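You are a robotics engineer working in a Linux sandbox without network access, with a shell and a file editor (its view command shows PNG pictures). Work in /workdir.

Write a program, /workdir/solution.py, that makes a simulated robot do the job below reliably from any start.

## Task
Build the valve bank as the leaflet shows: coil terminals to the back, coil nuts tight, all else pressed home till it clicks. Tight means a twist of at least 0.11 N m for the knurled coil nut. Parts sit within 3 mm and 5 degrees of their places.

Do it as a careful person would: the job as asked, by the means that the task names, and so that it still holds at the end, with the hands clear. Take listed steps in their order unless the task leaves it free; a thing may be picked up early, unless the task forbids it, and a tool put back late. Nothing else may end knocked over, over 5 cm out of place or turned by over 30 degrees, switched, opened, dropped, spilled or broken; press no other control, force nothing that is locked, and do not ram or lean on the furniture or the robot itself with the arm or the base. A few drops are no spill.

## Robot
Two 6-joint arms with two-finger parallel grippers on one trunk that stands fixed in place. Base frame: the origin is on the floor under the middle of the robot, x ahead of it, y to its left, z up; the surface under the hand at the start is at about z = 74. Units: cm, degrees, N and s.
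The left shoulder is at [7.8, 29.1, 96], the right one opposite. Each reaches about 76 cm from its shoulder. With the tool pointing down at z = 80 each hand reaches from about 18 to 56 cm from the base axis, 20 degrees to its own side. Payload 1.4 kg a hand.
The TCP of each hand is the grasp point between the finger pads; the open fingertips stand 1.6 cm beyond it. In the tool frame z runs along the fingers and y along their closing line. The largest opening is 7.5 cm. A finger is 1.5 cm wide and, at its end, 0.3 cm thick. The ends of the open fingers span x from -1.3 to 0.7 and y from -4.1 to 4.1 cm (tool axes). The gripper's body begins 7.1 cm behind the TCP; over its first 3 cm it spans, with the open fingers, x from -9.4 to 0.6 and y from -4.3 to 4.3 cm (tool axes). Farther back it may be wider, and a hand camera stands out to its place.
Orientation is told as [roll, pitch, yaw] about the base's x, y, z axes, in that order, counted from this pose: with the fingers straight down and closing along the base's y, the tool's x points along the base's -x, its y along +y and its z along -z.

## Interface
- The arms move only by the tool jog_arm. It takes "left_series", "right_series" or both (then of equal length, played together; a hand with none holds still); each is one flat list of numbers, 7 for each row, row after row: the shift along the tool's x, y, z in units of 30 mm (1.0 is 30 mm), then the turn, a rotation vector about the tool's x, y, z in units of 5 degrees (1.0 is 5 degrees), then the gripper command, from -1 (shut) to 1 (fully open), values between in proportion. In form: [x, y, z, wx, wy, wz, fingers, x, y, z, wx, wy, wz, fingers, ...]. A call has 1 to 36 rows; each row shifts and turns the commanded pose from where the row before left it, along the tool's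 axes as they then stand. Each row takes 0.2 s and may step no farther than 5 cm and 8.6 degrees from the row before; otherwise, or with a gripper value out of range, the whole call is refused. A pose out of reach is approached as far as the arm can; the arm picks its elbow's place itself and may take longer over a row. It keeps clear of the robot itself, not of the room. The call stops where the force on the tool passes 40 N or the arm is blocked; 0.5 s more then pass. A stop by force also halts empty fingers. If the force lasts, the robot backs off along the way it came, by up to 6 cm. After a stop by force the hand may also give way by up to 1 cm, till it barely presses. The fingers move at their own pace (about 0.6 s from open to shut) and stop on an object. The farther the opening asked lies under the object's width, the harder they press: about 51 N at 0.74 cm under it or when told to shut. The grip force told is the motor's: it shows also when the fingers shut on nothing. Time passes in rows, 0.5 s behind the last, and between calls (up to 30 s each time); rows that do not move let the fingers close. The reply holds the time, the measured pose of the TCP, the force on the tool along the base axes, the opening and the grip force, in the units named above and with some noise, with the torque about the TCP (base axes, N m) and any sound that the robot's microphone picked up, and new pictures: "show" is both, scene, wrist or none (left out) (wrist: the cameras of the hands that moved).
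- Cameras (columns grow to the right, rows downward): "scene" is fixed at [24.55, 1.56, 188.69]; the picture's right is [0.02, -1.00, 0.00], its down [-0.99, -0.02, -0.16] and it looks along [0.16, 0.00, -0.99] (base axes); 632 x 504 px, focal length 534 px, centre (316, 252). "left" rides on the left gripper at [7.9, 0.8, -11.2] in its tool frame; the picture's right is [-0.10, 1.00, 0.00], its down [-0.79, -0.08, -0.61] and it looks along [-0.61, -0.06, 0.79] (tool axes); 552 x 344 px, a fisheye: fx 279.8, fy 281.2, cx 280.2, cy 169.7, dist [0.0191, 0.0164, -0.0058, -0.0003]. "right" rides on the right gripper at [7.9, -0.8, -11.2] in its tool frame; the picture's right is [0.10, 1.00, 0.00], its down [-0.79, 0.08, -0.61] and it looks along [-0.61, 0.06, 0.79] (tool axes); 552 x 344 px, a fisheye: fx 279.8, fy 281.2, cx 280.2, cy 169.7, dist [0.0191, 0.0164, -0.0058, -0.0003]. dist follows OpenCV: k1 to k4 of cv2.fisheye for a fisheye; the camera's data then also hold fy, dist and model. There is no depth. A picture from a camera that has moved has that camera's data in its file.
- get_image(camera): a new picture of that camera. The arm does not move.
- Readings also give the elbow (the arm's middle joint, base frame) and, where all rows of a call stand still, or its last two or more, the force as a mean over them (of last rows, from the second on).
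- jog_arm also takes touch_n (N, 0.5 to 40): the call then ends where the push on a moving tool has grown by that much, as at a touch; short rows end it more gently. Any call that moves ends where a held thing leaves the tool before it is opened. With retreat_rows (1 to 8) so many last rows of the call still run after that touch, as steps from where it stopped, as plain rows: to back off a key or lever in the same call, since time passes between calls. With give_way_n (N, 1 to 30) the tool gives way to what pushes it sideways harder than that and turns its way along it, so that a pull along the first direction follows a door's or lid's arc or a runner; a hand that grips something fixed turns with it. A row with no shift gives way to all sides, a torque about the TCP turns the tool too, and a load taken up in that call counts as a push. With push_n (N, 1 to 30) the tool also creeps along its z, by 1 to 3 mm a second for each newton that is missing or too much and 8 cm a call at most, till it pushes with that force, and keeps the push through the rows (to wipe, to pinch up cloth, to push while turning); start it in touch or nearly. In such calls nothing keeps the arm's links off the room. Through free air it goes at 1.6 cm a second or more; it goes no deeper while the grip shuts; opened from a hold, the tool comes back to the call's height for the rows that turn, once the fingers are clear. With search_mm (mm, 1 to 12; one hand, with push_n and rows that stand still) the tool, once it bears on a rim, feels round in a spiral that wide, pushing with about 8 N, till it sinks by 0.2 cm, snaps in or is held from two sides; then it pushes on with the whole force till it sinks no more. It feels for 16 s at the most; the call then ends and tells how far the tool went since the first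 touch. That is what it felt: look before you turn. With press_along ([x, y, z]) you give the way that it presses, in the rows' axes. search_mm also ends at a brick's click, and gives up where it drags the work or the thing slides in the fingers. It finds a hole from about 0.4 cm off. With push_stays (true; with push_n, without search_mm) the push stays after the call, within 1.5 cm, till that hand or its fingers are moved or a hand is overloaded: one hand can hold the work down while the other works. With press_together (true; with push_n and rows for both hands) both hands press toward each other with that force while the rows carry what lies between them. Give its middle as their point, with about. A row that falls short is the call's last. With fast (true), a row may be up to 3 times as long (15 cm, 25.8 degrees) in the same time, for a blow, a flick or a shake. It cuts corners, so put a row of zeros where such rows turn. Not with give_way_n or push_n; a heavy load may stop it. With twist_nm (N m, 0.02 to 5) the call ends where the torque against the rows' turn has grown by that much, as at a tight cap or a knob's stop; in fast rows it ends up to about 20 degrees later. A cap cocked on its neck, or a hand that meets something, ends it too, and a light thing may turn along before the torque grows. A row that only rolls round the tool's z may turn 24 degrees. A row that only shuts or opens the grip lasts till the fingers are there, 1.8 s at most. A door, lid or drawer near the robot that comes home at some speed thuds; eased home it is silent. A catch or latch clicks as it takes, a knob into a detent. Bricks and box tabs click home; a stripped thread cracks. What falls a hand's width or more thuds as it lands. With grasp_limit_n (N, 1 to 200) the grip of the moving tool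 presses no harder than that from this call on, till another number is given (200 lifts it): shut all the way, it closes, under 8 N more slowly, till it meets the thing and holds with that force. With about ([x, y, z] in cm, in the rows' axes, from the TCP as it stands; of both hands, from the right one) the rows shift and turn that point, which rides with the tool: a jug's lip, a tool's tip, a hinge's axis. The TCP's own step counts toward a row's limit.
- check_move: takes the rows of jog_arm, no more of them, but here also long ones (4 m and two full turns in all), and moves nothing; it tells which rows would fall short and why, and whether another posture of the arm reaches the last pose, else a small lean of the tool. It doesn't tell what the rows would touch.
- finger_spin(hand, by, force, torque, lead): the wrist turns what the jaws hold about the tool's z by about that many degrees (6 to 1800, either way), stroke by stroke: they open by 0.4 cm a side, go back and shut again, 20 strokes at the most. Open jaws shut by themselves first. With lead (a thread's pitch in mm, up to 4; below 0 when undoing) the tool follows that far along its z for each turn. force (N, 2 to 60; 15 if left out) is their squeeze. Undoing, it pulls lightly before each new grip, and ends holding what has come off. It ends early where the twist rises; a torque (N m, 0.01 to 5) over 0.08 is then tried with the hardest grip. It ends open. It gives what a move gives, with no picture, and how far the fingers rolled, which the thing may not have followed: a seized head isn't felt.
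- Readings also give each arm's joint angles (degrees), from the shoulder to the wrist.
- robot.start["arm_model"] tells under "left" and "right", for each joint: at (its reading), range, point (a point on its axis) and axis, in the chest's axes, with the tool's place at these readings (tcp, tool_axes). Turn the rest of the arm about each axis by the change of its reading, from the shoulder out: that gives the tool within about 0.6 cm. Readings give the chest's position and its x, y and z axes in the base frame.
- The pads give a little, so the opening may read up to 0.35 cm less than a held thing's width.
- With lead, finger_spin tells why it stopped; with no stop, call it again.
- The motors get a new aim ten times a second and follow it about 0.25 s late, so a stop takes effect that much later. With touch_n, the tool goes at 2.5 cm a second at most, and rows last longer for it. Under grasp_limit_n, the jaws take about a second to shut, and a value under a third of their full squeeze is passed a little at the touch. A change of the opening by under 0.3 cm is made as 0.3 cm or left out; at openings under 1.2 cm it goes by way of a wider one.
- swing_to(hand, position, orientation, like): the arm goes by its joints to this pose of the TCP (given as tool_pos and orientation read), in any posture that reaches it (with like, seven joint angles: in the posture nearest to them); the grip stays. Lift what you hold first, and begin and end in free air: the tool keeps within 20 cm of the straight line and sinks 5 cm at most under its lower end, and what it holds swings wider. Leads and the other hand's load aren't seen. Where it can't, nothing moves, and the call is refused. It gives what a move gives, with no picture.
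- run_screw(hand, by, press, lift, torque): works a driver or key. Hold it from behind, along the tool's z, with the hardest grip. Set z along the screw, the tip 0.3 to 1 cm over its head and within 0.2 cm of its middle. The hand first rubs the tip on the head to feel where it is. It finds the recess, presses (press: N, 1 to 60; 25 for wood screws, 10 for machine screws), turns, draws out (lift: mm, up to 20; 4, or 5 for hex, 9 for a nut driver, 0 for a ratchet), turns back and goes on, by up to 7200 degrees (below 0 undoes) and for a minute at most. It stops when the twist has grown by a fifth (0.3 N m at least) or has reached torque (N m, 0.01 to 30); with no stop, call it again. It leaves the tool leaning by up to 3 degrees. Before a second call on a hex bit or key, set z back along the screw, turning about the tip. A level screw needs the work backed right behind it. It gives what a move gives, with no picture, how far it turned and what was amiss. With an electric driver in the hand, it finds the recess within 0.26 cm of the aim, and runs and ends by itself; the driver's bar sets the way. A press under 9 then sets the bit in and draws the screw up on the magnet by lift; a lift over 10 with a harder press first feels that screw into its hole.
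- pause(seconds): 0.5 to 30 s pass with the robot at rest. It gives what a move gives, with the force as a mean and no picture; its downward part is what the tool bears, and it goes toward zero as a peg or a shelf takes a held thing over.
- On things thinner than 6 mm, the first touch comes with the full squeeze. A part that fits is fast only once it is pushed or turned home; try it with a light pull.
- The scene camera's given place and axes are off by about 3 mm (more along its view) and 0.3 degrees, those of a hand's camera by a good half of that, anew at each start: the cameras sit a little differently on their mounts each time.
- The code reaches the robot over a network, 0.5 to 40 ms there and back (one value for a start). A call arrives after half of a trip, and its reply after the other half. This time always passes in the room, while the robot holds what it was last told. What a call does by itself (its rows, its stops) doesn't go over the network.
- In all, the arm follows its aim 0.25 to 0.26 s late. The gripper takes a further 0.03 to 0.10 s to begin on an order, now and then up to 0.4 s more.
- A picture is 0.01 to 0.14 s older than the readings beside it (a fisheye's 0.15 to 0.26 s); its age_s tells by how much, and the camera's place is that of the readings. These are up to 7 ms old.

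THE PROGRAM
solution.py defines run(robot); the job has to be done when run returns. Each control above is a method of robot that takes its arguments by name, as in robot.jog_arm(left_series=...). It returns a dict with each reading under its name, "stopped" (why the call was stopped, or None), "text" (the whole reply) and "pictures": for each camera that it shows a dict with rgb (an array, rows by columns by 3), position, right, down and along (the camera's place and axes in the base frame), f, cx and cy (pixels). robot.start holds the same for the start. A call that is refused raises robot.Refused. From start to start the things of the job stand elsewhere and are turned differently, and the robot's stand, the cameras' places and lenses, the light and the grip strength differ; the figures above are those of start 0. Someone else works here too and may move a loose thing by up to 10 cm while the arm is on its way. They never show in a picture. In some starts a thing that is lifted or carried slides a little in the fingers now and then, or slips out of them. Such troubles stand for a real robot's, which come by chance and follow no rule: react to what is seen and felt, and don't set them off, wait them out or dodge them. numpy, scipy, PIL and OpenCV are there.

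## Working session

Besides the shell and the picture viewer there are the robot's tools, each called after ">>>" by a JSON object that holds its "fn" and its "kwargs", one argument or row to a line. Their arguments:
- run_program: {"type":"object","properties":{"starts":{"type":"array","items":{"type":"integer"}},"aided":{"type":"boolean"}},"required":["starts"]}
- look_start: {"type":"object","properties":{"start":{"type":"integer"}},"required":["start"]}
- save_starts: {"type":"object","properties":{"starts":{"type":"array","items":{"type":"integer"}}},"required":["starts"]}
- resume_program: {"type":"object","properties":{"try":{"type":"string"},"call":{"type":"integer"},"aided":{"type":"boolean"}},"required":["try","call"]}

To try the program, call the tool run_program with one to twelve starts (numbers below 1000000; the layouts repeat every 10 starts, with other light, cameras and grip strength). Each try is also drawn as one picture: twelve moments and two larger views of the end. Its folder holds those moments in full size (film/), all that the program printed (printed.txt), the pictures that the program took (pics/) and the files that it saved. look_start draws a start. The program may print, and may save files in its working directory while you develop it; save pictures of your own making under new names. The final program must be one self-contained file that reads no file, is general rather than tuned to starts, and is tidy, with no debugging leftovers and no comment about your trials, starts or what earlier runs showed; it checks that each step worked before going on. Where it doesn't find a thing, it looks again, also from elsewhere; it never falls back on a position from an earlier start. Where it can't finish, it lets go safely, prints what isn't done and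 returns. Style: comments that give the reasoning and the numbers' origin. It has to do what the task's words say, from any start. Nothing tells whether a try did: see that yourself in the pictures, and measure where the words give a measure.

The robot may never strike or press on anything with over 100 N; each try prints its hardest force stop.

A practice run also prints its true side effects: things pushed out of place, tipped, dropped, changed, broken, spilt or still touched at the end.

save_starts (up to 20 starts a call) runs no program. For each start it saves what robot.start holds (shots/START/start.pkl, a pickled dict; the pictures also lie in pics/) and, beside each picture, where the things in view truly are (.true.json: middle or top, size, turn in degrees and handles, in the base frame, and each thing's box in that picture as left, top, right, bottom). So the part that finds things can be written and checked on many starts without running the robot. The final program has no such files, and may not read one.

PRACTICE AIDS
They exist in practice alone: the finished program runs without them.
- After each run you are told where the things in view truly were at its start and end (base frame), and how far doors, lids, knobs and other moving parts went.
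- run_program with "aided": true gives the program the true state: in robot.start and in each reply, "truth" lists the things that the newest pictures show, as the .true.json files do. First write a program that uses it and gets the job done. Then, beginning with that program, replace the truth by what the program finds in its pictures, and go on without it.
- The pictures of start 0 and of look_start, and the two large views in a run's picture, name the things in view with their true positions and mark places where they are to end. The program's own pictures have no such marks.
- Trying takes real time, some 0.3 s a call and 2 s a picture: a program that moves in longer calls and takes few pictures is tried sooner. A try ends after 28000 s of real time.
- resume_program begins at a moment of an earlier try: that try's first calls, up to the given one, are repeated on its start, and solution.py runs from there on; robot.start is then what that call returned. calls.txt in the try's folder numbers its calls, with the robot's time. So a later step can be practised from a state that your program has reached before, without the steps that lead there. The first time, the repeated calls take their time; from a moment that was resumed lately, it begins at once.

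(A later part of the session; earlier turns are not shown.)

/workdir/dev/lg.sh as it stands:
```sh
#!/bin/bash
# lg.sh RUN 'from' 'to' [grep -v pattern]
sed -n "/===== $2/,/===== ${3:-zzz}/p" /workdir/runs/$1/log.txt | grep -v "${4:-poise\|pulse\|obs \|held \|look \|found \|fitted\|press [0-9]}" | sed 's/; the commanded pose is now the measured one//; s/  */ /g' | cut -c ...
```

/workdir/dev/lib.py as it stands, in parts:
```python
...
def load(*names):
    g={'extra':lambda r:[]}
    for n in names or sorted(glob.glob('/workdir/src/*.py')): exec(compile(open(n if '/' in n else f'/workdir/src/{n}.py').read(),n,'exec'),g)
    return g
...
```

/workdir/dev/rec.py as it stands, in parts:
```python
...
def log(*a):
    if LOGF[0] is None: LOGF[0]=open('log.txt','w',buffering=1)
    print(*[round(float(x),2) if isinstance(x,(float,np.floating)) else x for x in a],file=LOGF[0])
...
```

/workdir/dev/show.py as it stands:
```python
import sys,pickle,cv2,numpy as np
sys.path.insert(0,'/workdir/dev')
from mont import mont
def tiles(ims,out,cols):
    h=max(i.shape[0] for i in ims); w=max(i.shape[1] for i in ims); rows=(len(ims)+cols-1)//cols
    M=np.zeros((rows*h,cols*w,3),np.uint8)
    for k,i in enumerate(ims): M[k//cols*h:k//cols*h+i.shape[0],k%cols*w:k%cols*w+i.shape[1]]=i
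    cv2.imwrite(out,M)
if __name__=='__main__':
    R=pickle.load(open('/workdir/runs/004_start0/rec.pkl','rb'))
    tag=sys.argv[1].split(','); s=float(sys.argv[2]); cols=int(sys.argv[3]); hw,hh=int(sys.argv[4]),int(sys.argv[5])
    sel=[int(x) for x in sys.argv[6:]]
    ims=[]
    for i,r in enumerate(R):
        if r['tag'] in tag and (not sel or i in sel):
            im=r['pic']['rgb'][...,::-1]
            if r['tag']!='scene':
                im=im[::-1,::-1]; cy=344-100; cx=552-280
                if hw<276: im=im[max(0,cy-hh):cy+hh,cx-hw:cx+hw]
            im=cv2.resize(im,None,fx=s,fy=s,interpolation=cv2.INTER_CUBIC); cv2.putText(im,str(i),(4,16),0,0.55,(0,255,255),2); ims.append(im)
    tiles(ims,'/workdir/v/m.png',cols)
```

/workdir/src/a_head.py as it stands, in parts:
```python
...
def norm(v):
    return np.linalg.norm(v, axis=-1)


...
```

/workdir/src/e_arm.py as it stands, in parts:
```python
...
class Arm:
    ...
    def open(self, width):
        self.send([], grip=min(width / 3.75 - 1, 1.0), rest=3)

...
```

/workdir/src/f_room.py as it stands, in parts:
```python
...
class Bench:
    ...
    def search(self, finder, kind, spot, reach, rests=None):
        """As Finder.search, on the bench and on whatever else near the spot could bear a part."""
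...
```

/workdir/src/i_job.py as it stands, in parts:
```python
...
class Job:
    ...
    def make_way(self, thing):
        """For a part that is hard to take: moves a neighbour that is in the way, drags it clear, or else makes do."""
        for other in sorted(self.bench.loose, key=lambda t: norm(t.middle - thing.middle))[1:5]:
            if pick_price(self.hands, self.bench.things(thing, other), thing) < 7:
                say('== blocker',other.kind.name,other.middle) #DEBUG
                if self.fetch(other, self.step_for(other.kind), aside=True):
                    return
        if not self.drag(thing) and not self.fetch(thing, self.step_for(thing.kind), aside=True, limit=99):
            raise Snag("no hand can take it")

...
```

View /workdir/v/m.png

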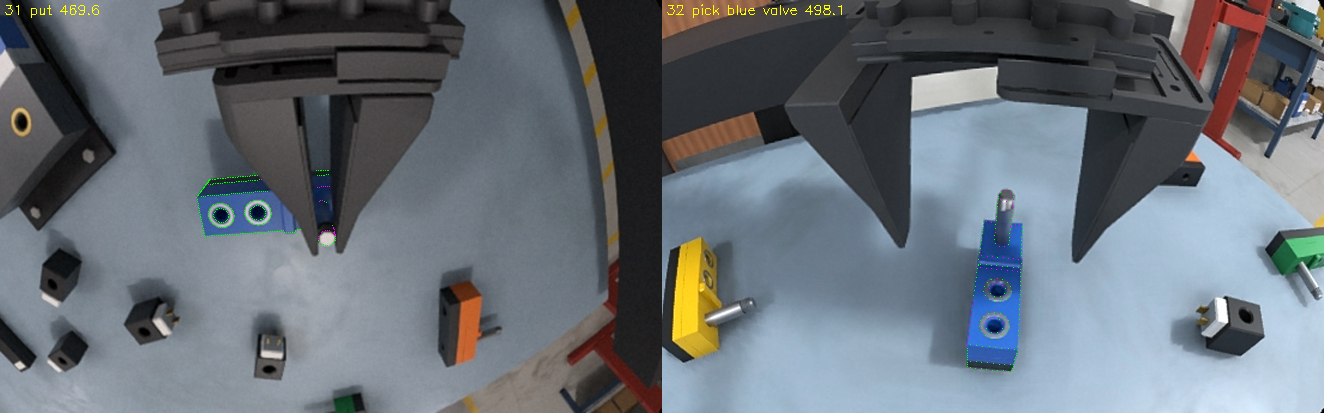

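```bash
cd /workdir && W=200 dev/lg.sh 022_start8 'nut on the orange' 'stopper in the yellow' 'found \|fitted\|press [0-9]\|later' | head -60; grep -n 'found nut' runs/022_start8/log.txt | tail -12
```

```text
===== nut on the orange valve 1511.9 2539.6 1412
== drag nut [ 70.28 -55.93 74.61] [-6. 10.39 0. ] 6.83 [np.float64(inf), np.float64(5.394523484545111)]
 look 191 drag 2553.9
 find nut 2.19 [ 0.15 -0.92 -0. ] 0
 obs 1 1.2 reach 19 share 0.62 110 [ 0.22 -0.83 -0.1 -0.06 0.03 -0.01]
 look 192 drag 2558.8
 obs 1 1.2 reach 20 share 0.67 115 [ 0.22 -0.22 -0.05 -0.02 0.02 -0.11]
 poise 2.65 [ 1.31 -0.72 0. -1.41 -3.12 -0.4 ] [-0.12 0.21 -1.86 0.9 0.22 -0.26]
 poise 2.06 [-0.37 0.21 0. 0.56 1.03 -0.19] [-0.07 1.78 -0.12 -0.28 -0.94 -0. ]
 pulse [1.3 0.16 0.18] [ 0.12 -0.79 3.38 -0.34 0.1 0.22] [1.76 0.89 0.71 1.99 1.28 1.79]
 poise 0.53 [-0.01 -0.13 0. -0.05 0.14 -0.23] [-0.17 0.61 -3.86 1.75 0.2 -0.41]
 lower 1.69 1.4 [ 0.03 -0.26 2.81 -1.72 0.03 -0.04] [-1.96 1.59]
 drag [-6. 10.39 0. ] [-0.21 0.3 -0.59 0.2 0.08 0.24] [-8.3, 2.9, 3.7]
 dragged [-6.85 9.49 -1.68 -0.28 1.68 -1.65] [4.7, -2.5, -2.2]
 look 193 survey
== drag nut [ 48.38 -10.19 78.11] [-8. 0. 0.] 3.6 [np.float64(2.0000000000000004), np.float64(1.6944444444444446)]
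 look 194 drag 2604.2
 find nut 1.28 [0.31 0. 0. ] 0
 obs 1 1.2 reach 20 share 0.01 100 [ 0.03 -0.01 0.01 -0. -0. -0. ]
 obs 1 1.2 reach 20 share 0.05 100 [ 0.01 -0.01 0. 0. -0. 0. ]
SNAG nut on the orange valve Snag('the part is not where it was') ['place', 'make_way', 'drag', 'drag']
 look 195 survey
== drag nut [ 48.84 -10.18 78.11] [-8. 0. 0.] 4.01 [np.float64(2.0000000000000004), np.float64(2.0000000000000004)]
 look 196 drag 2636.1
 find nut 0.46 [0.31 0.46 0. ] 1
 obs 1 1.2 reach 21 share 0.26 78 [ 0.2 0.37 0.02 0.05 -0. 0.73]
 obs 1 1.2 reach 20 share 0.12 88 [ 0.16 -0.1 0.04 -0.03 -0.03 0. ]
SNAG nut on the orange valve Snag('the part is not where it was') ['place', 'make_way', 'drag', 'drag']
 look 197 survey
== drag nut [ 48.38 -10.19 78.11] [-8. 0. 0.] 3.6 [np.float64(2.0000000000000004), np.float64(1.6944444444444446)]
 look 198 drag 2667.2
 find nut 1.28 [ 0.46 -0.15 0. ] 0
 obs 1 1.2 reach 20 share 0.03 99 [ 0.03 0.02 0.01 0. -0. 0. ]
 obs 1 1.2 reach 20 share 0.02 99 [-0.01 0.01 -0. 0. 0. 0. ]
SNAG nut on the orange valve Snag('the part is not where it was') ['place', 'make_way', 'drag', 'drag']
 look 199 survey
== drag nut [ 48.38 -10.19 78.11] [-8. 0. 0.] 3.6 [np.float64(2.0000000000000004), np.float64(1.6944444444444446)]
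 look 200 drag 2695.5
 find nut 1.3 [0.46 0. 0. ] 0
 obs 1 1.2 reach 20 share 0.04 97 [ 0.05 0.01 0.01 0. -0. 0. ]
 obs 1 1.2 reach 20 share 0.04 95 [ 0.05 0.03 0.01 0. -0. 0. ]
SNAG nut on the orange valve Snag('the part is not where it was') ['place', 'make_way', 'drag', 'drag']
 look 201 survey
== drag nut [ 48.68 -10.19 78.11] [-8. 0. 0.] 3.71 [np.float64(2.0000000000000004), np.float64(1.6944444444444446)]
 look 202 drag 2723.4
 find nut 1.34 [ 0.31 -0.15 0. ] 0
 obs 1 1.2 reach 19 share 0.04 90 [ 0.15 0.01 0.03 0. -0.01 -0. ]
 obs 1 1.2 reach 19 share 0.04 91 [-0.03 -0.02 -0.01 -0. 0. 0. ]
SNAG nut on the orange valve Snag('the part is not where it was') ['place', 'make_way', 'drag', 'drag']
 look 203 survey
== drag nut [ 48.38 -10.19 78.11] [-8. 0. 0.] 3.6 [np.float64(2.0000000000000004), np.float64(1.6944444444444446)]
 look 204 drag 2750.9
 find nut 1.27 [ 0.46 -0.15 0. ] 0
 obs 1 1.2 reach 20 share 0.03 98 [-0. 0.05 0. 0. 0. 0. ]
 obs 1 1.2 reach 20 share 0.03 96 [-0. 0.04 0. 0. -0. 0. ]
SNAG nut on the orange valve Snag('the part is not where it was') ['place', 'make_way', 'drag', 'drag']
 look 205 survey
===== stopper in the yellow valve 2648.5 2759.8 1552
290:   found nut [ 38.8  -18.15  74.61] 1.49 0
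291:   found nut [ 39.85 -28.5   74.61] 1.41 0
292:   found nut [ 70.3  -55.95  74.61] 0.95 0
293:   found nut [ 39.25 -64.05  74.61] 0.77 0
1616:   found nut [ 48.38 -10.19  78.11] 1.17 0
1631:   found nut [ 48.84 -10.18  78.11] 1.18 0
1646:   found nut [ 48.38 -10.19  78.11] 1.25 0
1661:   found nut [ 48.38 -10.19  78.11] 1.2 0
1676:   found nut [ 48.68 -10.19  78.11] 1.23 0
1691:   found nut [ 48.38 -10.19  78.11] 1.21 0
1706:   found nut [ 48.22 -10.19  78.11] 1.21 0
2056:   found nut [ 48.38 -10.19  78.11] 1.27 0
```

```bash
cd /workdir && python3 dev/rv.py 022_start8 1.2 2 full 191 192 193 194; cat dev/zoom.py; python3 - <<'E'
import pickle,numpy as np
np.set_printoptions(precision=2,suppress=True)
R=pickle.load(open('/workdir/runs/022_start8/rec.pkl','rb'))
for i in (191,192): print(R[i]['q'],R[i]['tool'])
E
```

```text
# zoom.py scale cols RUN:idx[:cx:cy] ... ; crop 110x110 px round the fingertips
import sys,pickle,cv2,numpy as np,glob
sys.path.insert(0,'/workdir/dev')
from show import tiles
s=float(sys.argv[1]); cols=int(sys.argv[2]); ims=[]; C={}; plain='plain' in sys.argv
for x in sys.argv[3:]:
    if x=='plain': continue
    run,i,*c=x.split(':'); cx,cy,h=(list(map(int,c))+[282,140,65][len(c):])
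    if run not in C: C[run]=pickle.load(open(glob.glob('/workdir/runs/'+run+'*')[0]+'/rec.pkl','rb'))
    r=C[run][int(i)]; rgb=cv2.imdecode(np.frombuffer(r['pic']['rgb'],np.uint8),1)
    im=cv2.resize(np.ascontiguousarray(rgb[...,::-1]),None,fx=s,fy=s,interpolation=cv2.INTER_CUBIC)
    im=(255*(im/255.)**0.7).astype(np.uint8)
    for f in [] if plain else r['fits']:
        for p,g in zip(f['pixels'],f['matched']):
            u,v=np.rint((p+.5)*s-.5).astype(int); im[v-1:v+1,u-1:u+1]=(0,255,0) if g>0.3 else (255,0,255)
    im=np.ascontiguousarray(im[int((cy-h)*s):int((cy+h)*s),int((cx-h)*s):int((cx+h)*s)][::-1,::-1])
    cv2.putText(im,f"{x} {r['tag']}",(4,14),0,0.45,(0,255,255),1); ims.append(im)
tiles(ims,'/workdir/v/m.png',cols)
[ -22.     77.31   36.41   27.81   15.08 -107.37] [[  0.01  -0.72   0.69  68.98]
 [ -1.    -0.01   0.   -56.45]
 [  0.    -0.69  -0.72  79.7 ]
 [  0.     0.     0.     1.  ]]
[ -22.4    80.3    31.41   30.41   15.81 -107.16] [[  0.01  -0.72   0.69  69.06]
 [ -1.     0.01   0.01 -56.69]
 [ -0.01  -0.69  -0.72  79.04]
 [  0.     0.     0.     1.  ]]
```

View /workdir/v/m.png

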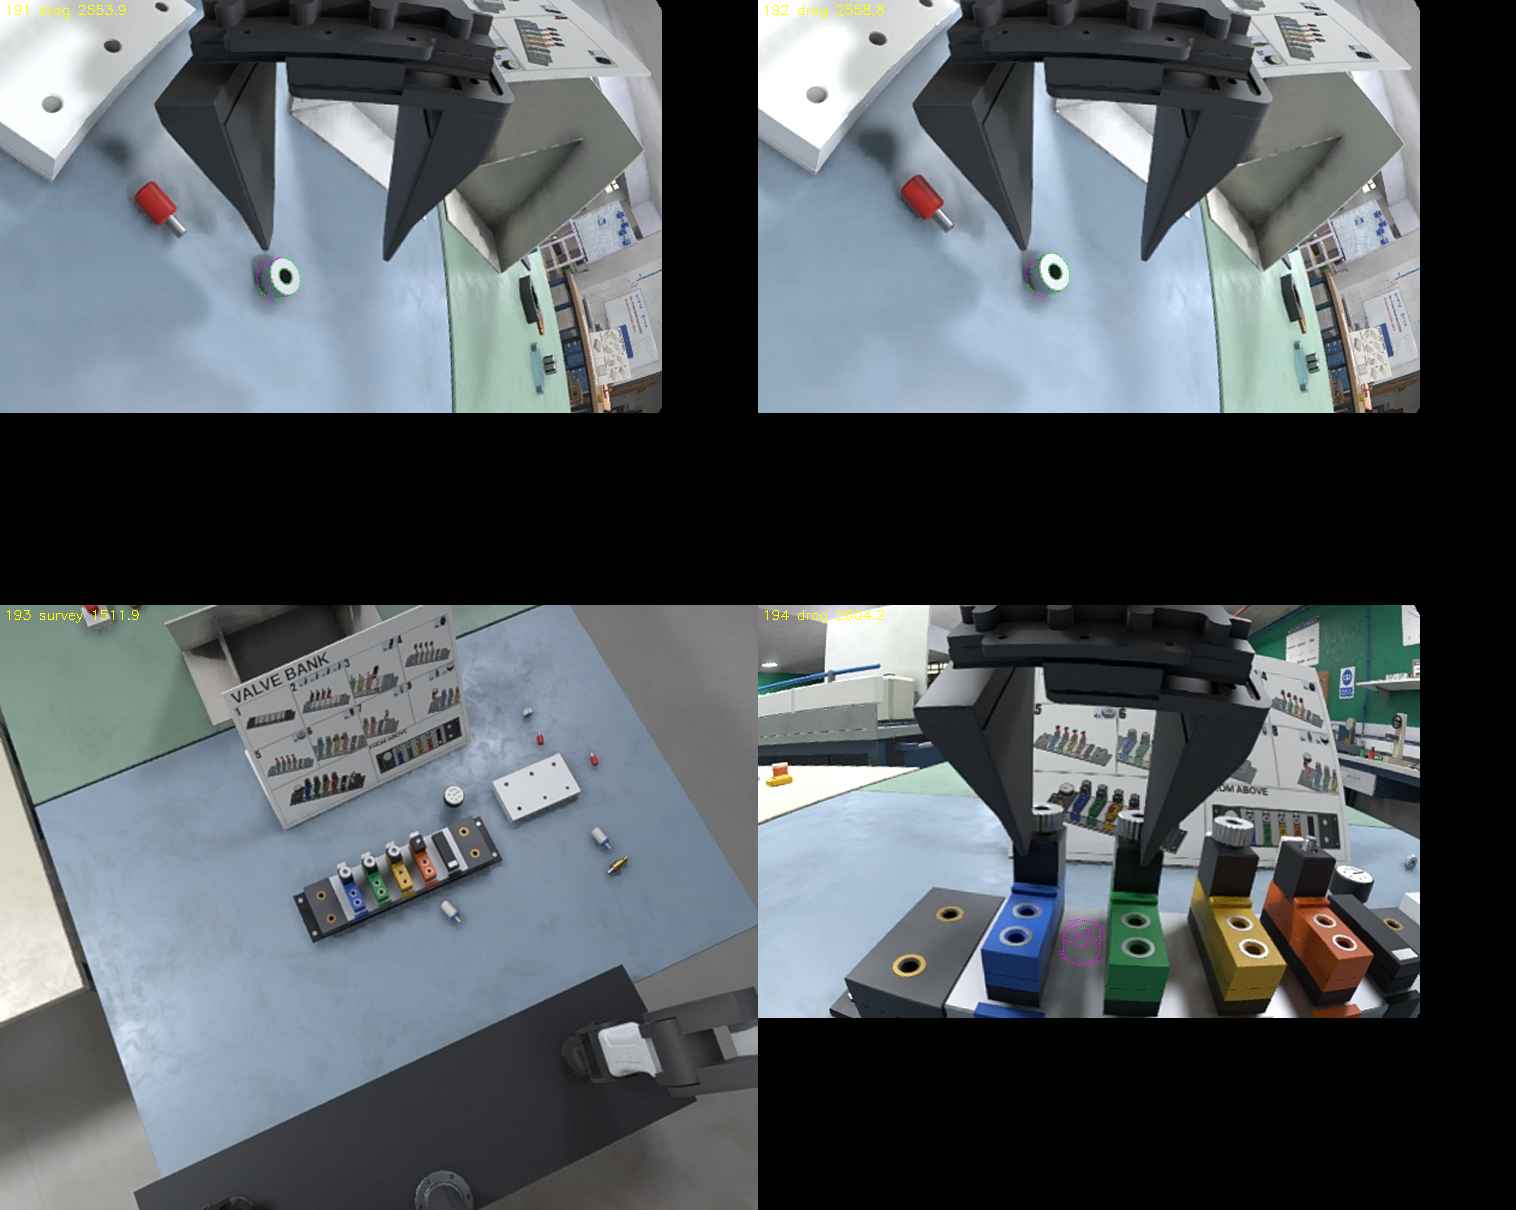

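```bash
cd /workdir && W=170 dev/lg.sh 022_start7 'coil on the orange' 'nut on the blue' 'poise\|pulse\|fitted\|press [0-9]\|later\|lower\|found [^c]' | head -130
```

```text
===== coil on the orange valve 1594.1 1645.9 950
 pick coil L [66.16 18.83 75.27] lean 30.0 yaw -6.84 w 2.14 $ 0.96 18.57 False False
 look 124 pick coil 1666.9
 find coil 4.03 [-0.26 0. -0. ] 0
 obs 1 2.6 reach 19 share 0.9 163 [ 0. 0.08 -0.09 0. 0.04 1.73]
 pick coil L [66.16 18.89 75.27] lean 30.0 yaw -5.77 w 2.14 $ 0.97 18.57 False False
 look 125 pick coil 1669.9
 obs 1 2.6 reach 20 share 0.89 174 [-0. -0.1 -0.05 0.01 0.06 -0.17]
 touch False 0.34 0.4
 grasp coil width 2.15 2.14 53.7 [-0.08 -0.15 -0.15 0.64 0.01 0.25]
 look 126 pick coil 1679.8
 held 0 0.0 0.7 238 [-0.03 0. 0.03 0.13 0.68 -0.03]
 look 127 put 1689.3
 held 0 0.0 0.67 238 [ 0. -0. -0.01 0.04 0.46 0.03]
 pick coil R [36.17 6.9 75.27] lean 10.0 yaw 0.31 w 2.14 $ 0.0 1.49 True False
 look 128 pick coil 1717.1
 find coil 4.07 [0.26 0.53 0. ] 0
 obs 1 2.6 reach 18 share 0.77 155 [ 0.1 0.43 0.13 0.04 -0.02 -0.36]
 pick coil R [36.25 7.26 75.27] lean 10.0 yaw -0.36 w 2.14 $ 0.0 1.49 True False
 look 129 pick coil 1719.8
 obs 1 2.6 reach 19 share 0.81 160 [ 0.06 -0.06 0.07 0.01 -0.02 0.53]
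 touch False 0.46 0.39
 grasp coil width 2.15 2.14 54.0 [ 0.14 -0.05 0.02 0.78 0.75 -0.23]
 look 130 pick coil 1729.7
 held 0 0.0 0.52 222 [-0.29 0.03 0.32 -0.01 0.61 -0.04]
 !! ['stopped in row 9 (right hand): the held thing left the tool']
SNAG coil on the orange valve Snag('the part slipped out of the fingers') ['insert', 'offer', 'travel', 'check_load']
 look 131 survey
 found coil [34.82 1.68 75.27] 3.6 0
 pick coil R [34.77 1.73 75.26] lean 10.0 yaw -7.62 w 2.14 $ 0.0 1.49 True False
 look 132 pick coil 1759.6
 obs 1 20.7 reach 6 share 0.75 425 [ 0.1 0.08 0.09 0.24 -0.05 -0.04]
 find coil 3.16 [-0.53 0. -0. ] 0
 obs 1 2.6 reach 16 share 0.4 141 [-0.25 -0.11 -0. 0. -0.02 2.99]
 pick coil R [34.52 1.62 75.26] lean 10.0 yaw -12.03 w 2.14 $ 0.0 1.49 True False
 look 133 pick coil 1762.6
 obs 1 2.6 reach 18 share 0.32 163 [-0.01 0.02 -0. -0.01 -0.01 0.47]
SNAG coil on the orange valve Snag('the part is not where it was') ['<lambda>', 'place', 'fetch', 'grasp']
 look 134 survey
 found coil [34.82 1.68 75.27] 3.63 0
 pick coil R [34.77 1.72 75.26] lean 10.0 yaw -7.67 w 2.14 $ 0.0 1.49 True False
 look 135 pick coil 1790.0
 obs 1 20.7 reach 6 share 0.74 434 [ 0.07 0.1 0.09 0.16 -0.05 0.03]
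 find coil 3.18 [-0.53 0. -0. ] 0
 obs 1 2.6 reach 16 share 0.39 146 [-0.26 -0.1 -0. 0. -0.02 3.52]
 pick coil R [34.51 1.62 75.26] lean 10.0 yaw -11.5 w 2.14 $ 0.0 1.49 True False
 look 136 pick coil 1792.9
 obs 1 2.6 reach 18 share 0.38 160 [-0.09 -0.06 -0.01 0. -0. 6.89]
 touch False 0.46 0.52
 grasp coil width 2.58 2.14 53.7 [ 0.06 -0.13 -0.08 0.27 0.01 -0.3 ]
 look 137 pick coil 1801.0
 held 0 0.0 0.22 256 [ 0.04 -0. -0. 0.16 0.48 -0.05]
 look 138 insert coil on the orange valve 1808.8
 obs 1 20.7 reach 8 share 0.8 264 [ 0.03 -0.1 -0.12 -0.17 -0. 0.03]
 obs 1 5.0 reach 5 share 0.78 122 [ 0.01 -0.04 -0.01 0.48 0.1 0.02]
 held 0 0.0 0.17 255 [-0.01 -0. 0.03 0.04 0.31 -0.02]
 look 139 insert coil on the orange valve 1817.2
 obs 1 20.7 reach 5 share 0.8 369 [-0.02 0.07 -0.03 -0. 0.05 0.08]
 obs 1 5.0 reach 5 share 0.81 135 [ 0. -0.03 -0.01 0.21 0.08 0.02]
 held 0 0.0 0.2 255 [-0.01 -0. 0.03 0.04 0.46 -0.02]
SNAG coil on the orange valve Snag('the part or its seat is not in sight') ['<lambda>', 'place', 'insert', 'offer']
 look 140 insert coil on the orange valve 1825.4
 held 0 0.0 0.18 255 [-0.03 -0. 0.03 0.04 1.16 -0.01]
 look 141 survey
 found coil [35.16 0.22 75.27] 3.63 0
 pick coil R [35.19 0.25 75.27] lean 40.0 yaw -14.57 w 2.14 $ 1.7 4.9 True False
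 look 142 pick coil 1861.3
 obs 1 20.7 reach 6 share 0.73 472 [-0.02 0.01 0.36 0.32 -0.24 -0.19]
 find coil 2.07 [-1.05 0.26 -0. ] 0
 obs 1 2.6 reach 17 share 0.47 157 [-0.41 0.08 -0.02 -0.02 -0.03 -0.51]
 pick coil R [34.78 0.33 75.27] lean 40.0 yaw -0.51 w 2.14 $ 1.7 5.18 True False
 look 143 pick coil 1864.9
 obs 1 2.6 reach 20 share 0.38 172 [0.21 0.16 0.05 0.02 0.05 0.26]
 touch False 0.33 0.48
 grasp coil width 2.58 2.14 53.8 [ 0.02 -0.1 -0.13 0.22 2.05 0.28]
 look 144 pick coil 1875.8
 held 0 0.0 0.26 207 [ 0.45 -0.02 0.2 0.02 0.16 0.03]
 look 145 insert coil on the orange valve 1883.3
 obs 1 20.7 reach 10 share 0.76 95 [ 0.05 -0.07 0.01 -0.01 -0.04 -0.07]
 obs 1 5.0 reach 5 share 0.78 121 [ 0.04 -0.07 -0.02 0.52 0.15 -0.08]
 held 0 0.0 0.22 233 [-0. -0. -0.52 0.02 -0.08 0.03]
 look 146 insert coil on the orange valve 1893.3
 obs 1 20.7 reach 6 share 0.82 155 [-0.03 0.09 -0.03 0.08 -0.03 0.06]
 obs 1 5.0 reach 5 share 0.86 174 [ 0.02 -0.03 -0. -0.07 0.18 -0.15]
 held 0 0.0 0.19 224 [-0.02 -0. -0.5 0.05 0.67 -0.04]
 look 147 insert coil on the orange valve 1898.4
 obs 1 20.7 reach 5 share 0.81 161 [-0.01 -0.03 0. -0.01 0. -0.04]
 obs 1 5.0 reach 5 share 0.82 173 [ 0.02 -0.03 -0.01 0.17 0.17 -0.18]
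 held 0 0.0 0.2 225 [-0.02 -0. -0.5 0.04 0.62 -0.02]
SNAG coil on the orange valve Snag('the part or its seat is not in sight') ['<lambda>', 'place', 'insert', 'offer']
 look 148 insert coil on the orange valve 1906.7
 held 0 0.0 0.24 245 [-0.01 0. 0.02 -0.06 0.33 -0.04]
 held 12 0.0 0.49 97 [-0.2 -0.11 0.21 -5.72 10. -0. ]
 look 149 survey
 found coil [35.72 0.14 75.27] 3.89 0
 pick coil R [35.72 0.07 75.26] lean 10.0 yaw 24.46 w 2.14 $ 0.0 1.49 True False
 look 150 pick coil 1942.4
 obs 1 20.7 reach 6 share 0.8 353 [-0.05 -0.03 0.15 0.21 -0.19 -0.11]
 find coil 3.37 [-0.53 0. -0. ] 0
 obs 1 2.6 reach 16 share 0.34 150 [-0.19 -0.05 -0. -0.01 -0.01 3.99]
 obs 1 2.6 reach 16 share 0.36 150 [-0.24 0.02 -0. -0. -0. 4.9 ]
SNAG coil on the orange valve Snag('the part is not where it was') ['<lambda>', 'place', 'fetch', 'approach']
 look 151 survey
 found coil [ 48.2 -14.82 78.77] 0.95 0
SNAG coil on the orange valve Snag('no hand can take it') ['attempt', '<lambda>', 'place', 'make_way']
 look 152 survey
 found coil [ 48.2 -14.82 78.77] 0.97 0
===== nut on the blue valve 1705.9 1952.7 1151
```

```bash
cd /workdir && W=170 dev/lg.sh 022_start7 'coil on the green' 'coil on the yellow' 'poise\|pulse\|fitted\|press [0-9]\|later\|lower\|found \|obs ' | head -90;  W=170 dev/lg.sh 022_start7 'back silencer' 'front silencer' 'poise\|pulse\|later\|lower\|found \|obs \|held' | head -70
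```

```text
===== coil on the green valve 1065.8 1219.0 703
 pick coil L [51.86 15.15 75.26] lean 50.0 yaw -15.63 w 2.14 $ 1.78 5.81 True False
 look 87 pick coil 1237.3
 find coil 3.33 [ 1.58 -0.79 -0. ] 0
 pick coil L [53.36 14.5 75.26] lean 50.0 yaw -21.28 w 2.14 $ 1.78 5.81 True False
 look 88 pick coil 1240.8
 touch False 0.73 0.7
 grasp coil width 2.15 2.14 53.9 [ 0.04 0.21 -0. -0.69 0.23 -0.7 ]
 look 89 pick coil 1250.5
 held 0 0.0 0.39 94 [ 0.07 -0.03 0.07 0.06 0.1 -0. ]
 look 90 insert coil on the green valve 1259.1
 held 0 0.0 0.44 74 [-0. -0. 0.02 -0.04 0.01 0.01]
 look 91 insert coil on the green valve 1267.6
 held 0 0.0 0.37 74 [-0. 0. -0.01 -0.03 -0. -0.01]
 entry 1 [ 0.05 -0.13 0.8 -0.36 -0.61 -0.1 ]
 !! ['the left tool went since the first touch: [0.01, -0.01, 0.0]']
 search [-0.17 -0.05 2.94] 1290.3
 pressed coil on the green valve False False [-0.17 -0.05 2.94 0.93 0.78 0.02]
 look 92 insert coil on the green valve 1293.5
 held 0 0.0 0.41 74 [ 0. -0. 0. -0.01 -0. 0. ]
 look 93 insert coil on the green valve 1298.4
 held 0 0.0 0.34 74 [-0. 0. -0. 0.01 0.01 -0.02]
 entry 1 [-0.06 -0.12 0.83 -0.44 0.5 -0.15]
 !! ['the left tool went since the first touch: [0.01, -0.04, 0.01]']
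 search [-0.4 0.02 2.17] 1321.0
 pressed coil on the green valve False False [-0.4 0.02 2.17 1.39 1.92 0.19]
 look 94 insert coil on the green valve 1327.0
 held 0 0.0 0.34 76 [-0. 0.01 0. 0.01 0.01 -0.03]
 look 95 insert coil on the green valve 1335.9
 held 0 0.0 0.31 75 [-0. 0.01 -0.01 -0. 0. -0.03]
 look 96 insert coil on the green valve 1340.9
 held 0 0.0 0.43 76 [-0. -0. 0. -0.03 0.01 0. ]
 look 97 insert coil on the green valve 1343.5
 held 0 0.0 0.43 71 [-0. 0.01 0. 0.01 0. -0.03]
 entry 3 [ 0.19 -0.06 0.66 -0.65 -0.91 -0.03]
 !! ['the left tool went since the first touch: [-0.01, -0.03, 0.01]']
 search [0.05 0.07 2.93] 1364.8
 pressed coil on the green valve False False [0.05 0.07 2.93 0.63 0.3 0.21]
 look 98 insert coil on the green valve 1368.1
 held 0 0.0 0.36 76 [ 0. -0. -0. -0.03 -0.01 0.01]
 look 99 insert coil on the green valve 1373.1
 held 0 0.0 0.38 71 [-0. 0.01 0.01 0.06 0.01 -0.04]
 entry 1 [-0.22 -0.04 0.67 -0.19 0.78 -0.03]
 !! ['the left tool went since the first touch: [-0.01, -0.03, 0.0]']
 search [-0.48 0.18 2.15] 1396.0
 pressed coil on the green valve False False [-0.48 0.18 2.15 1.17 1.89 0.47]
 look 100 insert coil on the green valve 1401.9
 held 0 0.0 0.42 71 [ 0. 0. -0. -0.01 -0.01 -0.01]
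 look 101 insert coil on the green valve 1409.2
 held 0 0.0 0.34 87 [-0. 0.01 -0. -0.01 0.01 -0.02]
 look 102 insert coil on the green valve 1413.2
 held 0 0.0 0.33 88 [ 0. 0. 0. -0.01 -0. -0.01]
 entry 2 [ 0.3 -0.16 0.85 -0.91 -1.42 -0.17]
 !! ['the left tool went since the first touch: [0.0, -0.04, 0.01]']
 search [ 0.1 -0.02 2.94] 1436.0
 pressed coil on the green valve False False [ 0.1 -0.02 2.94 0.83 0.1 0.12]
SNAG coil on the green valve Snag('the part does not find its seat') ['attempt', '<lambda>', 'place', 'insert']
 look 103 insert coil on the green valve 1449.2
 held 0 0.0 0.35 98 [-0. -0. -0.01 -0.04 0.02 0. ]
 look 104 survey
 pick coil L [35.71 1.59 75.27] lean 50.0 yaw -119.66 w 2.14 $ 1.78 5.8 True False
 look 105 pick coil 1488.9
 find coil 4.2 [-0.53 -0.79 -0. ] 0
 pick coil L [35.54 1.37 75.27] lean 50.0 yaw -118.94 w 2.14 $ 1.78 5.8 True False
 look 106 pick coil 1492.5
 touch False 0.73 0.72
 grasp coil width 2.15 2.14 54.2 [-0.06 -0.08 0.02 0.78 -0.24 -0.12]
 look 107 pick coil 1503.3
 held 0 0.0 0.52 103 [ 0.06 0.11 0.1 0.24 -0.2 -0.03]
 look 108 insert coil on the green valve 1514.5
 held 0 0.0 0.55 92 [ 0.01 -0.01 -0.14 0.06 -0.23 0.04]
 look 109 insert coil on the green valve 1521.2
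 held 0 0.0 0.52 91 [ 0.01 -0. -0.01 0.06 -0.17 0.02]
 look 110 insert coil on the green valve 1524.7
 held 0 0.0 0.59 90 [ 0. -0. -0. 0.01 -0.09 -0. ]
 entry 2 [ 0.02 -0.05 0.75 -1.53 -0.3 -0.09]
 pressed coil on the green valve True False [-0.3 -0.52 0.29 -1.65 1.37 -1.14]
 look 111 check coil on the green valve 1536.3
 off coil on the green valve [-0.02 0.01 0.02 -0.16 0.68 -1.49] [([51.6, -12.2, 81.7], -91.0, 0)]
===== coil on the yellow valve 1536.3 1228.3 895
===== back silencer 1705.9 3068.4 1689
 pick silencer R [ 58.98 -29.06 74.88] lean 30.0 yaw 30.41 w 1.78 $ 4.14 16.06 True False
 look 230 pick silencer 3079.8
 find silencer 1.74 [-0.27 -0.27 -0. ] 0
 pick silencer R [ 58.63 -29.25 74.88] lean 40.0 yaw 34.39 w 1.78 $ 4.7 10.6 True False
 look 231 pick silencer 3082.7
 touch True 0.06 -0.28
 grasp silencer width 1.65 1.78 53.8 [ 0.11 -0.07 0.3 0.47 -0.45 -0.76]
 look 232 pick silencer 3089.4
 look 233 insert back silencer 3100.2
 look 234 insert back silencer 3104.0
 look 235 insert back silencer 3106.6
 look 236 insert back silencer 3112.6
 look 237 insert back silencer 3115.1
 entry 4 [ 0.16 -0.13 0.41 0.56 -0.57 -0.56]
 press 4 [ 50.22 -31.66 76.89] [-1.9, 1.1, 6.3] 1.65 
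 press 8 [ 50.32 -31.65 76.89] [1.5, -1.2, 11.8] 1.65 
 press 12 [ 50.35 -31.71 76.89] [0.5, -0.7, 16.0] 1.65 
 press 16 [ 50.39 -31.7 76.89] [-0.5, -0.1, 19.2] 1.65 
 press 20 [ 50.44 -31.7 76.89] [-0.3, 0.3, 23.6] 1.65 
 press 24 [ 50.27 -31.66 76.78] [0.5, 0.7, 26.8] 1.65 
 pressed back silencer True False [-0.16 0.04 0.68 -0.3 -2.21 76.83]
 look 238 check back silencer 3128.2
 look 239 check back silencer 3136.1
 look 240 check back silencer 3141.6
 look 241 check back silencer 3149.7
 off back silencer None []
SNAG back silencer Snag('the part is not on its seat') ['attempt', '<lambda>', 'secure']
 look 242 survey
 pick silencer R [ 50.52 -30.74 78.38] lean 10.0 yaw -89.72 w 1.78 $ 0.0 22.47 False False
 look 243 pick silencer 3172.9
 find silencer 1.47 [ 0. 0. -0.] 0
 pick silencer R [ 50.43 -30.67 78.38] lean 10.0 yaw -92.53 w 1.78 $ 0.0 22.47 False False
 look 244 pick silencer 3175.7
 touch True 0.27 -0.19
 grasp silencer width 1.68 1.78 54.1 [ 0.21 -0.17 0.43 -0.05 -0.43 -0.1 ]
 look 245 pick silencer 3182.3
 look 246 put 3195.6
 pick silencer R [ 35.21 -20.92 74.88] lean 50.0 yaw 89.78 w 1.78 $ 2.48 6.46 True False
 look 247 pick silencer 3207.7
 find silencer 1.36 [0. 0. 0.] 0
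 pick silencer R [ 35.29 -21.09 74.88] lean 50.0 yaw 93.54 w 1.78 $ 2.48 6.46 True False
 look 248 pick silencer 3211.2
 touch True 0.03 -0.0
 grasp silencer width 1.65 1.78 54.6 [ 0.13 -0.03 -0. -0.73 -0.68 -0.37]
 look 249 pick silencer 3219.0
 look 250 insert back silencer 3232.9
 look 251 insert back silencer 3240.5
 look 252 insert back silencer 3244.8
 entry 2 [ 0.17 -0.13 0.44 -1.33 -0.56 0.34]
 press 4 [ 50.51 -31.78 77.38] [0.6, -0.1, 7.0] 1.65 
 press 8 [ 50.53 -31.89 77.36] [-2.5, 2.2, 10.4] 1.65 
 !! ['the right tool went since the first touch: [-0.03, 0.01, 0.0]']
 search [-0.04 0.01 1.34] 3265.8
 pressed back silencer False False [-0.04 0.01 1.34 -0.01 0.27 89.62]
 look 253 insert back silencer 3269.1
 look 254 insert back silencer 3275.2
 look 255 insert back silencer 3277.7
 entry 2 [ 0.23 -0.24 0.66 -0.97 -1.19 0.64]
 press 4 [ 50.52 -31.89 77.41] [2.8, -2.0, 6.1] 1.65 
 press 8 [ 50.55 -31.98 77.37] [-1.1, 0.3, 10.8] 1.65 
 !! ['the right tool went since the first touch: [-0.01, 0.0, -0.01]']
 search [-0.02 -0.01 1.37] 3298.9
 pressed back silencer False False [-0.02 -0.01 1.37 0.32 -0.34 90.01]
 look 256 insert back silencer 3302.1
 look 257 insert back silencer 3308.9
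 entry 1 [ 0.45 -0.02 0.92 0.31 -1.03 -0.51]
 press 4 [ 50.52 -31.5 76.16] [-0.5, 0.1, 5.4] 1.65 
 press 8 [ 50.63 -31.55 76.13] [2.8, -1.1, 9.6] 1.65 
 press 12 [ 50.64 -31.64 76.09] [0.5, 1.2, 14.2] 1.65 
```

```bash
cd /workdir && cat > dev/st.py <<'E'
# st.py RUN... : per step: sim time, grips (arm lean), offers, taps, snags
import sys,glob,re
for run in sys.argv[1:]:
  for d in sorted(glob.glob('/workdir/runs/'+run+'*')):
    txt=open(d+'/log.txt').read(); parts=re.split(r'^===== ',txt,flags=re.M); print('##',d.split('/')[-1]); out=[]
    for p in parts:
        L=p.split('\n'); name=re.sub(r' (on|in) the| valve','',re.sub(r'[ 0-9.]+$','',L[0]))[:14] if p is not parts[0] else 'pre'
        s='';last=''
        for l in L:
            if l.startswith('   pick'):
                m=re.search(r' ([LR]) \[.*lean (\S+)',l); last=m[1]+str(int(float(m[2])))
            elif l.startswith('    grasp'): s+=' '+last
            elif l.startswith('      search'): s+='s'
            elif l.startswith('    pressed'): s+='!' if 'True True' in l else '+' if ' True False' in l else 'x'
            elif l.startswith('SNAG'): s+=' <'+re.sub(r"the |part |Snag|[(']",'',l.split('Snag')[-1].split(')')[0])[:14]+'>'
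            elif l.startswith('== drag'): s+=' drag'
            elif l.startswith('== block'): s+=' blk'
            elif re.match(r'    look \d+ tap',l): s+='t'
            elif l.startswith('    stroke') and 'turned' in l: s+='.'
        out.append(name+':'+re.sub(r'\.+',lambda m:'('+str(len(m[0]))+')',s))
    print(' | '.join(out))
E
python3 dev/st.py 022 020
```

```text
## 022_start2
pre: R35 R20 blk R25 | blue: L20! | green: L40 L20! | yellow: L-30 R20s! | orange: L40 R20s! | plate: L10 R20! | coil blue: <is not where i> L20+ | coil green: L30+ | coil yellow: L40sx+ | coil orange: L50+ | nut blue: L20+(14) | nut green: R30+(15) | nut yellow: R20+(16) | nut orange: R20+(12) | stopper yellow: R30 R50sx+t | stopper orange: R35 R50! | back silencer: R0 R-30! | front silencer: R10 R-30! | gauge: R-5! | nipple: R-30+t
## 022_start3
pre: L20 | blue: L10! | green: L30 L-40 L20! | yellow: R0 L-30 L20! | orange: L-40 R20s! | plate: L0 R10! | coil blue: L10+ | coil green: L20+ | coil yellow: L30+ | coil orange: L40+ | nut blue: R40+(12) | nut green: R30+(18) | nut yellow: R30+(15) | nut orange: R40+(13) | stopper yellow: R45 R50! | stopper orange: R10 R50! | back silencer: <is not where i> R-10 R-30s! | front silencer: R30 R-30s! | gauge: R50+t | nipple: R45 R-30+t
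## 022_start7
pre: R20 R30 drag | blue: R10! | green: L40 <slipped out of> L40 R20! | yellow: L50 R20! | orange: L55 <fingers missed> <a finger has l> <a finger has l> L55 <fingers missed> L55 L-30 R20! | plate: R10! | coil blue: R10+ | coil green: L50sxsxsxsxsx <does not find > L50+ | coil yellow: L30 R10+ | coil orange: L30 R10 <slipped out of> <is not where i> R10 <or its seat is> R40 <or its seat is> <is not where i> <no hand can ta> | nut blue: R20+(12) | nut green: R20+(12) | nut yellow: R10+(12) | nut orange: | stopper yellow: R30 R50! | stopper orange: R40! | back silencer: R40+ <is not on its > R10 R50sxsx! | front silencer: R-30! | gauge: R30 <slipped out of> R-40 L50! | nipple: R-30+t
## 022_start8
pre: <no hand can ta> <no hand can ta> <no hand can ta> | blue: L40 <slipped out of> blk blk L20 <slipped out of> blk blk L20 <slipped out of> blk drag L30 R10s! | green: L0 L40 R20s! | yellow: L40 R20s! | orange: L0 R-30 R20s! | plate: L50 R10! | coil blue: R40+ | coil green: L0 R20+ | coil yellow: L30 R10+ | coil orange: L0 R10+ | nut blue: R20+(14) | nut green: R20+(12) | nut yellow: R10+(12) | nut orange: drag drag <is not where i> drag <is not where i> drag <is not where i> drag <is not where i> drag <is not where i> drag <is not where i> | stopper yellow: R40+t | stopper orange: R40! | back silencer: R20 R-30+t | front silencer: R10 R-30! | gauge: R20 <slipped out of> R20 R-40 L50! | nipple: R10 R-30!
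## 020_start0
pre: L30 | blue: L10! | green: L-30 L10! | yellow: <SNAG yellow va> <SNAG yellow va> drag R50 L-30 L20s! | orange: L50 L-30 R20! | plate: L0 R10! | coil blue: L10+ | coil green: L20+ | coil yellow: L30+ | coil orange: L40+ | nut blue: R40+(13) | nut green: R30+(17) | nut yellow: R30+(15) | nut orange: R20+(14) | stopper yellow: R-20s! | stopper orange: R30 R-30sxsxsxs! | back silencer: R30 R-30+tttt <SNAG back sile>tttt <SNAG back sile>tttt <SNAG back sile>tttt <SNAG back sile>tttt <SNAG back sile>tttt <SNAG back sile> | front silencer: R40 R-30!ttt | gauge: <SNAG gauge is > <SNAG gauge is > R50sxsxsxsx <SNAG gauge doe> L0sxsxsxsx <SNAG gauge doe> L0sxsxsxsx <SNAG gauge doe> L0sxsxsxsx <SNAG gauge doe> | nipple: R-30sxsxsxsx <SNAG nipple do> L40 <SNAG nipple sl> R10 L40s+t
## 020_start1
pre: drag L40 <SNAG clearing > R45 | blue: L20! | green: L-30 L20! | yellow: <SNAG yellow va> L40 L-30 L30s! | orange: L40 R20! | plate: R20! | coil blue: L20+ | coil green: L30+ | coil yellow: L40+ | coil orange: L40+ | nut blue: L30+(15) | nut green: <SNAG nut on gr> <SNAG nut on gr> <SNAG nut on gr> R40+(16) | nut yellow: <SNAG nut on ye> <SNAG nut on ye> drag <SNAG nut on ye> drag <SNAG nut on ye> drag <SNAG nut on ye> drag <SNAG nut on ye> | nut orange: drag <SNAG nut on or> drag <SNAG nut on or> drag <SNAG nut on or> drag <SNAG nut on or> drag <SNAG nut on or> drag <SNAG nut on or> | stopper yellow: R10 R-30+tt | stopper orange: R30 <SNAG stopper i> L-30+t | back silencer: R-30! | front silencer: R40 R-30!tt | gauge: L30sxs! | nipple: L40+t
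## 020_start7
pre: R30 R30 R45 <SNAG clearing > | blue: R10! | green: L-30 <SNAG green val> R20! | yellow: L38 R20! | orange: drag <SNAG orange va> <SNAG orange va> <SNAG orange va> L48 L-30 R-10! | plate: R10! | coil blue: R10+ | coil green: L50+ | coil yellow: L50 <SNAG coil on y> L50 <SNAG coil on y> L50 <SNAG coil on y> L50 <SNAG coil on y> L50 <SNAG coil on y> L50 <SNAG coil on y> | coil orange: <SNAG coil on o> <SNAG coil on o> <SNAG coil on o> R30 <SNAG coil on o> R10+ | nut blue: R20+(12) | nut green: R10+(12) | nut yellow: | nut orange: R10+(12) | stopper yellow: R-30! | stopper orange: <SNAG stopper i> R25 R-20sxsxsxsx <SNAG stopper i> drag <SNAG stopper i> drag <SNAG stopper i> drag <SNAG stopper i> <SNAG stopper i> | back silencer: R30 <SNAG back sile> R-30!tttt <SNAG back sile>tttt <SNAG back sile>tttt <SNAG back sile>tttt <SNAG back sile>tttt <SNAG back sile> | front silencer: R50!tt | gauge: R20sxsxsxsx <SNAG gauge doe> L20s! | nipple: R-30sxsxsx <SNAG nipple si> L10 <SNAG nipple sl> L10 R40sxsxsxsx <SNAG nipple do> R40sxsxsxsx <SNAG nipple do> R40sxsxsxsx <SNAG nipple do> R40 <SNAG nipple si>
## 020_start8
pre: drag drag L33 drag drag <SNAG clearing > drag <SNAG clearing > drag <SNAG clearing > | blue: L40 R10s! | green: L0 L-30 R20s! | yellow: L40 <SNAG yellow va> <SNAG yellow va> R20s! | orange: <SNAG orange va> <SNAG orange va> <SNAG orange va> <SNAG orange va> L30 R-30 R0! | plate: R10! | coil blue: L30+ | coil green: L10 R10+ | coil yellow: L50 <SNAG coil on y> L50 <SNAG coil on y> L50 <SNAG coil on y> L50 <SNAG coil on y> L50 <SNAG coil on y> L50 <SNAG coil on y> | coil orange: <SNAG coil on o> <SNAG coil on o> L0 R10+ | nut blue: R20+(14) | nut green: R20+(12) | nut yellow: | nut orange: drag <SNAG nut on or> drag <SNAG nut on or> drag <SNAG nut on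 or> R10+(12) | stopper yellow: R40! | stopper orange: R40! | back silencer: R20 R-30!tttt <SNAG back sile>tt | front silencer: R10 R-30!tt | gauge: R20sxsxsxsx <SNAG gauge doe> L20s! | nipple: R10 R40 <SNAG nipple si> R40sxsxsxsx <SNAG nipple do> R40sxsxsxsx <SNAG nipple do> R40sxsxsxsx <SNAG nipple do> R40sxsxsxsx <SNAG nipple do> R40sxsxsxsx <SNAG nipple do>
```

```bash
cd /workdir && cat > dev/sl.py <<'E'
import sys,glob,re,pickle,numpy as np
np.set_printoptions(precision=1,suppress=True,linewidth=200)
for run in sys.argv[1:]:
  for d in sorted(glob.glob('/workdir/runs/'+run+'*')):
    if not glob.glob(d+'/log.txt'): continue
    L=open(d+'/log.txt').read().split('\n'); R=None
    for i,l in enumerate(L):
        if 'held thing left' in l:
            R=R or pickle.load(open(d+'/rec.pkl','rb'))
            k=[int(x.split()[1]) for x in L[:i] if x.startswith('    look')][-1]
            g=[x for x in L[:i] if x.startswith('    grasp')][-1].split(' width')[0][10:]
            def tr(r):
                T=r['truth']; T=T['things'] if isinstance(T,dict) else T
                return [x for x in T or [] if g.split()[0] in x['name']]
            prev=[r for r in R[:k+1] if r['side']=='scene'][-1]; nxt=[r for r in R[k+1:] if r['side']=='scene']
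            new=[(x['centre'],x['tilt']) for x in (tr(nxt[0]) if nxt else []) if not (x['centre'][2]>80 and x['tilt']<3) and all(np.linalg.norm(np.subtract(x['centre'],y['centre']))>0.3 for y in tr(prev))]
            print(d[-10:],k,g,R[k]['tag'][:12],re.search(r'row \d+',l)[0],'from',R[k]['tool'][:3,3],'to',new)
E
python3 dev/sl.py 01 02; ls runs/022_start8; sed -n 1,400p runs/022_start8/calls.txt | awk 'NR>=60 && NR<=75' | cut -c1-200
```

```text
calls.txt
film
film.png
lags.pkl
log.txt
pics
printed.txt
rec.pkl
solution.py
60 180.6 s swing_to
61 181.4 s jog_arm
62 188.5 s jog_arm
63 188.5 s get_image
64 210.6 s jog_arm
65 218.3 s jog_arm
66 219.0 s jog_arm
67 219.8 s swing_to
68 220.5 s jog_arm
69 225.9 s jog_arm
70 229.6 s jog_arm
71 230.3 s swing_to
72 231.0 s jog_arm
73 232.3 s jog_arm
74 233.1 s swing_to
75 233.8 s jog_armTraceback (most recent call last):
  File "/workdir/dev/sl.py", line 15, in <module>
    prev=[r for r in R[:k+1] if r['side']=='scene'][-1]; nxt=[r for r in R[k+1:] if r['side']=='scene']
         ~~~~~~~~~~~~~~~~~~~~~~~~~~~~~~~~~~~~~~~~~~^^^^
IndexError: list index out of range
```

```bash
cd /workdir && python3 dev/sl.py 017 018 02 2>&1 | cut -c1-200
```

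```text
020_start0 401 nipple pick nipple row 9 from [ 35.1 -10.7  75.8] to []
020_start7 111 coil pick coil row 9 from [35.9  1.7 76.3] to [([38.9, 11.2, 75.1], 90)]
020_start7 352 nipple pick nipple row 6 from [34.9 -0.6 75.8] to []
020_start8 135 coil pick coil row 6 from [35.9  1.  76.3] to [([36.1, 1.0, 75.3], 0)]
022_start7 26 green valve pick green v row 7 from [42.5 30.8 75.7] to [([45.5, 31.0, 75.1], 90)]
022_start7 130 coil pick coil row 9 from [35.3  7.2 76.1] to [([35.2, 1.8, 75.1], 90)]
022_start7 267 gauge pick gauge row 6 from [ 40.5 -31.8  77.6] to [([34.9, -30.1, 76.1], 180)]
022_start8 11 blue valve pick blue va row 8 from [63.1 24.  75.7] to [([51.8, 13.9, 75.1], 90)]
022_start8 16 coil pick coil row 9 from [56.2  6.9 76. ] to [([56.0, 8.0, 75.3], 0)]
022_start8 21 coil pick coil row 7 from [54.5  7.3 75.9] to [([54.5, 6.9, 75.3], 0)]
022_start8 248 gauge pick gauge row 6 from [ 57.8 -33.7  77.9] to [([58.7, -27.4, 76.1], 180)]
```

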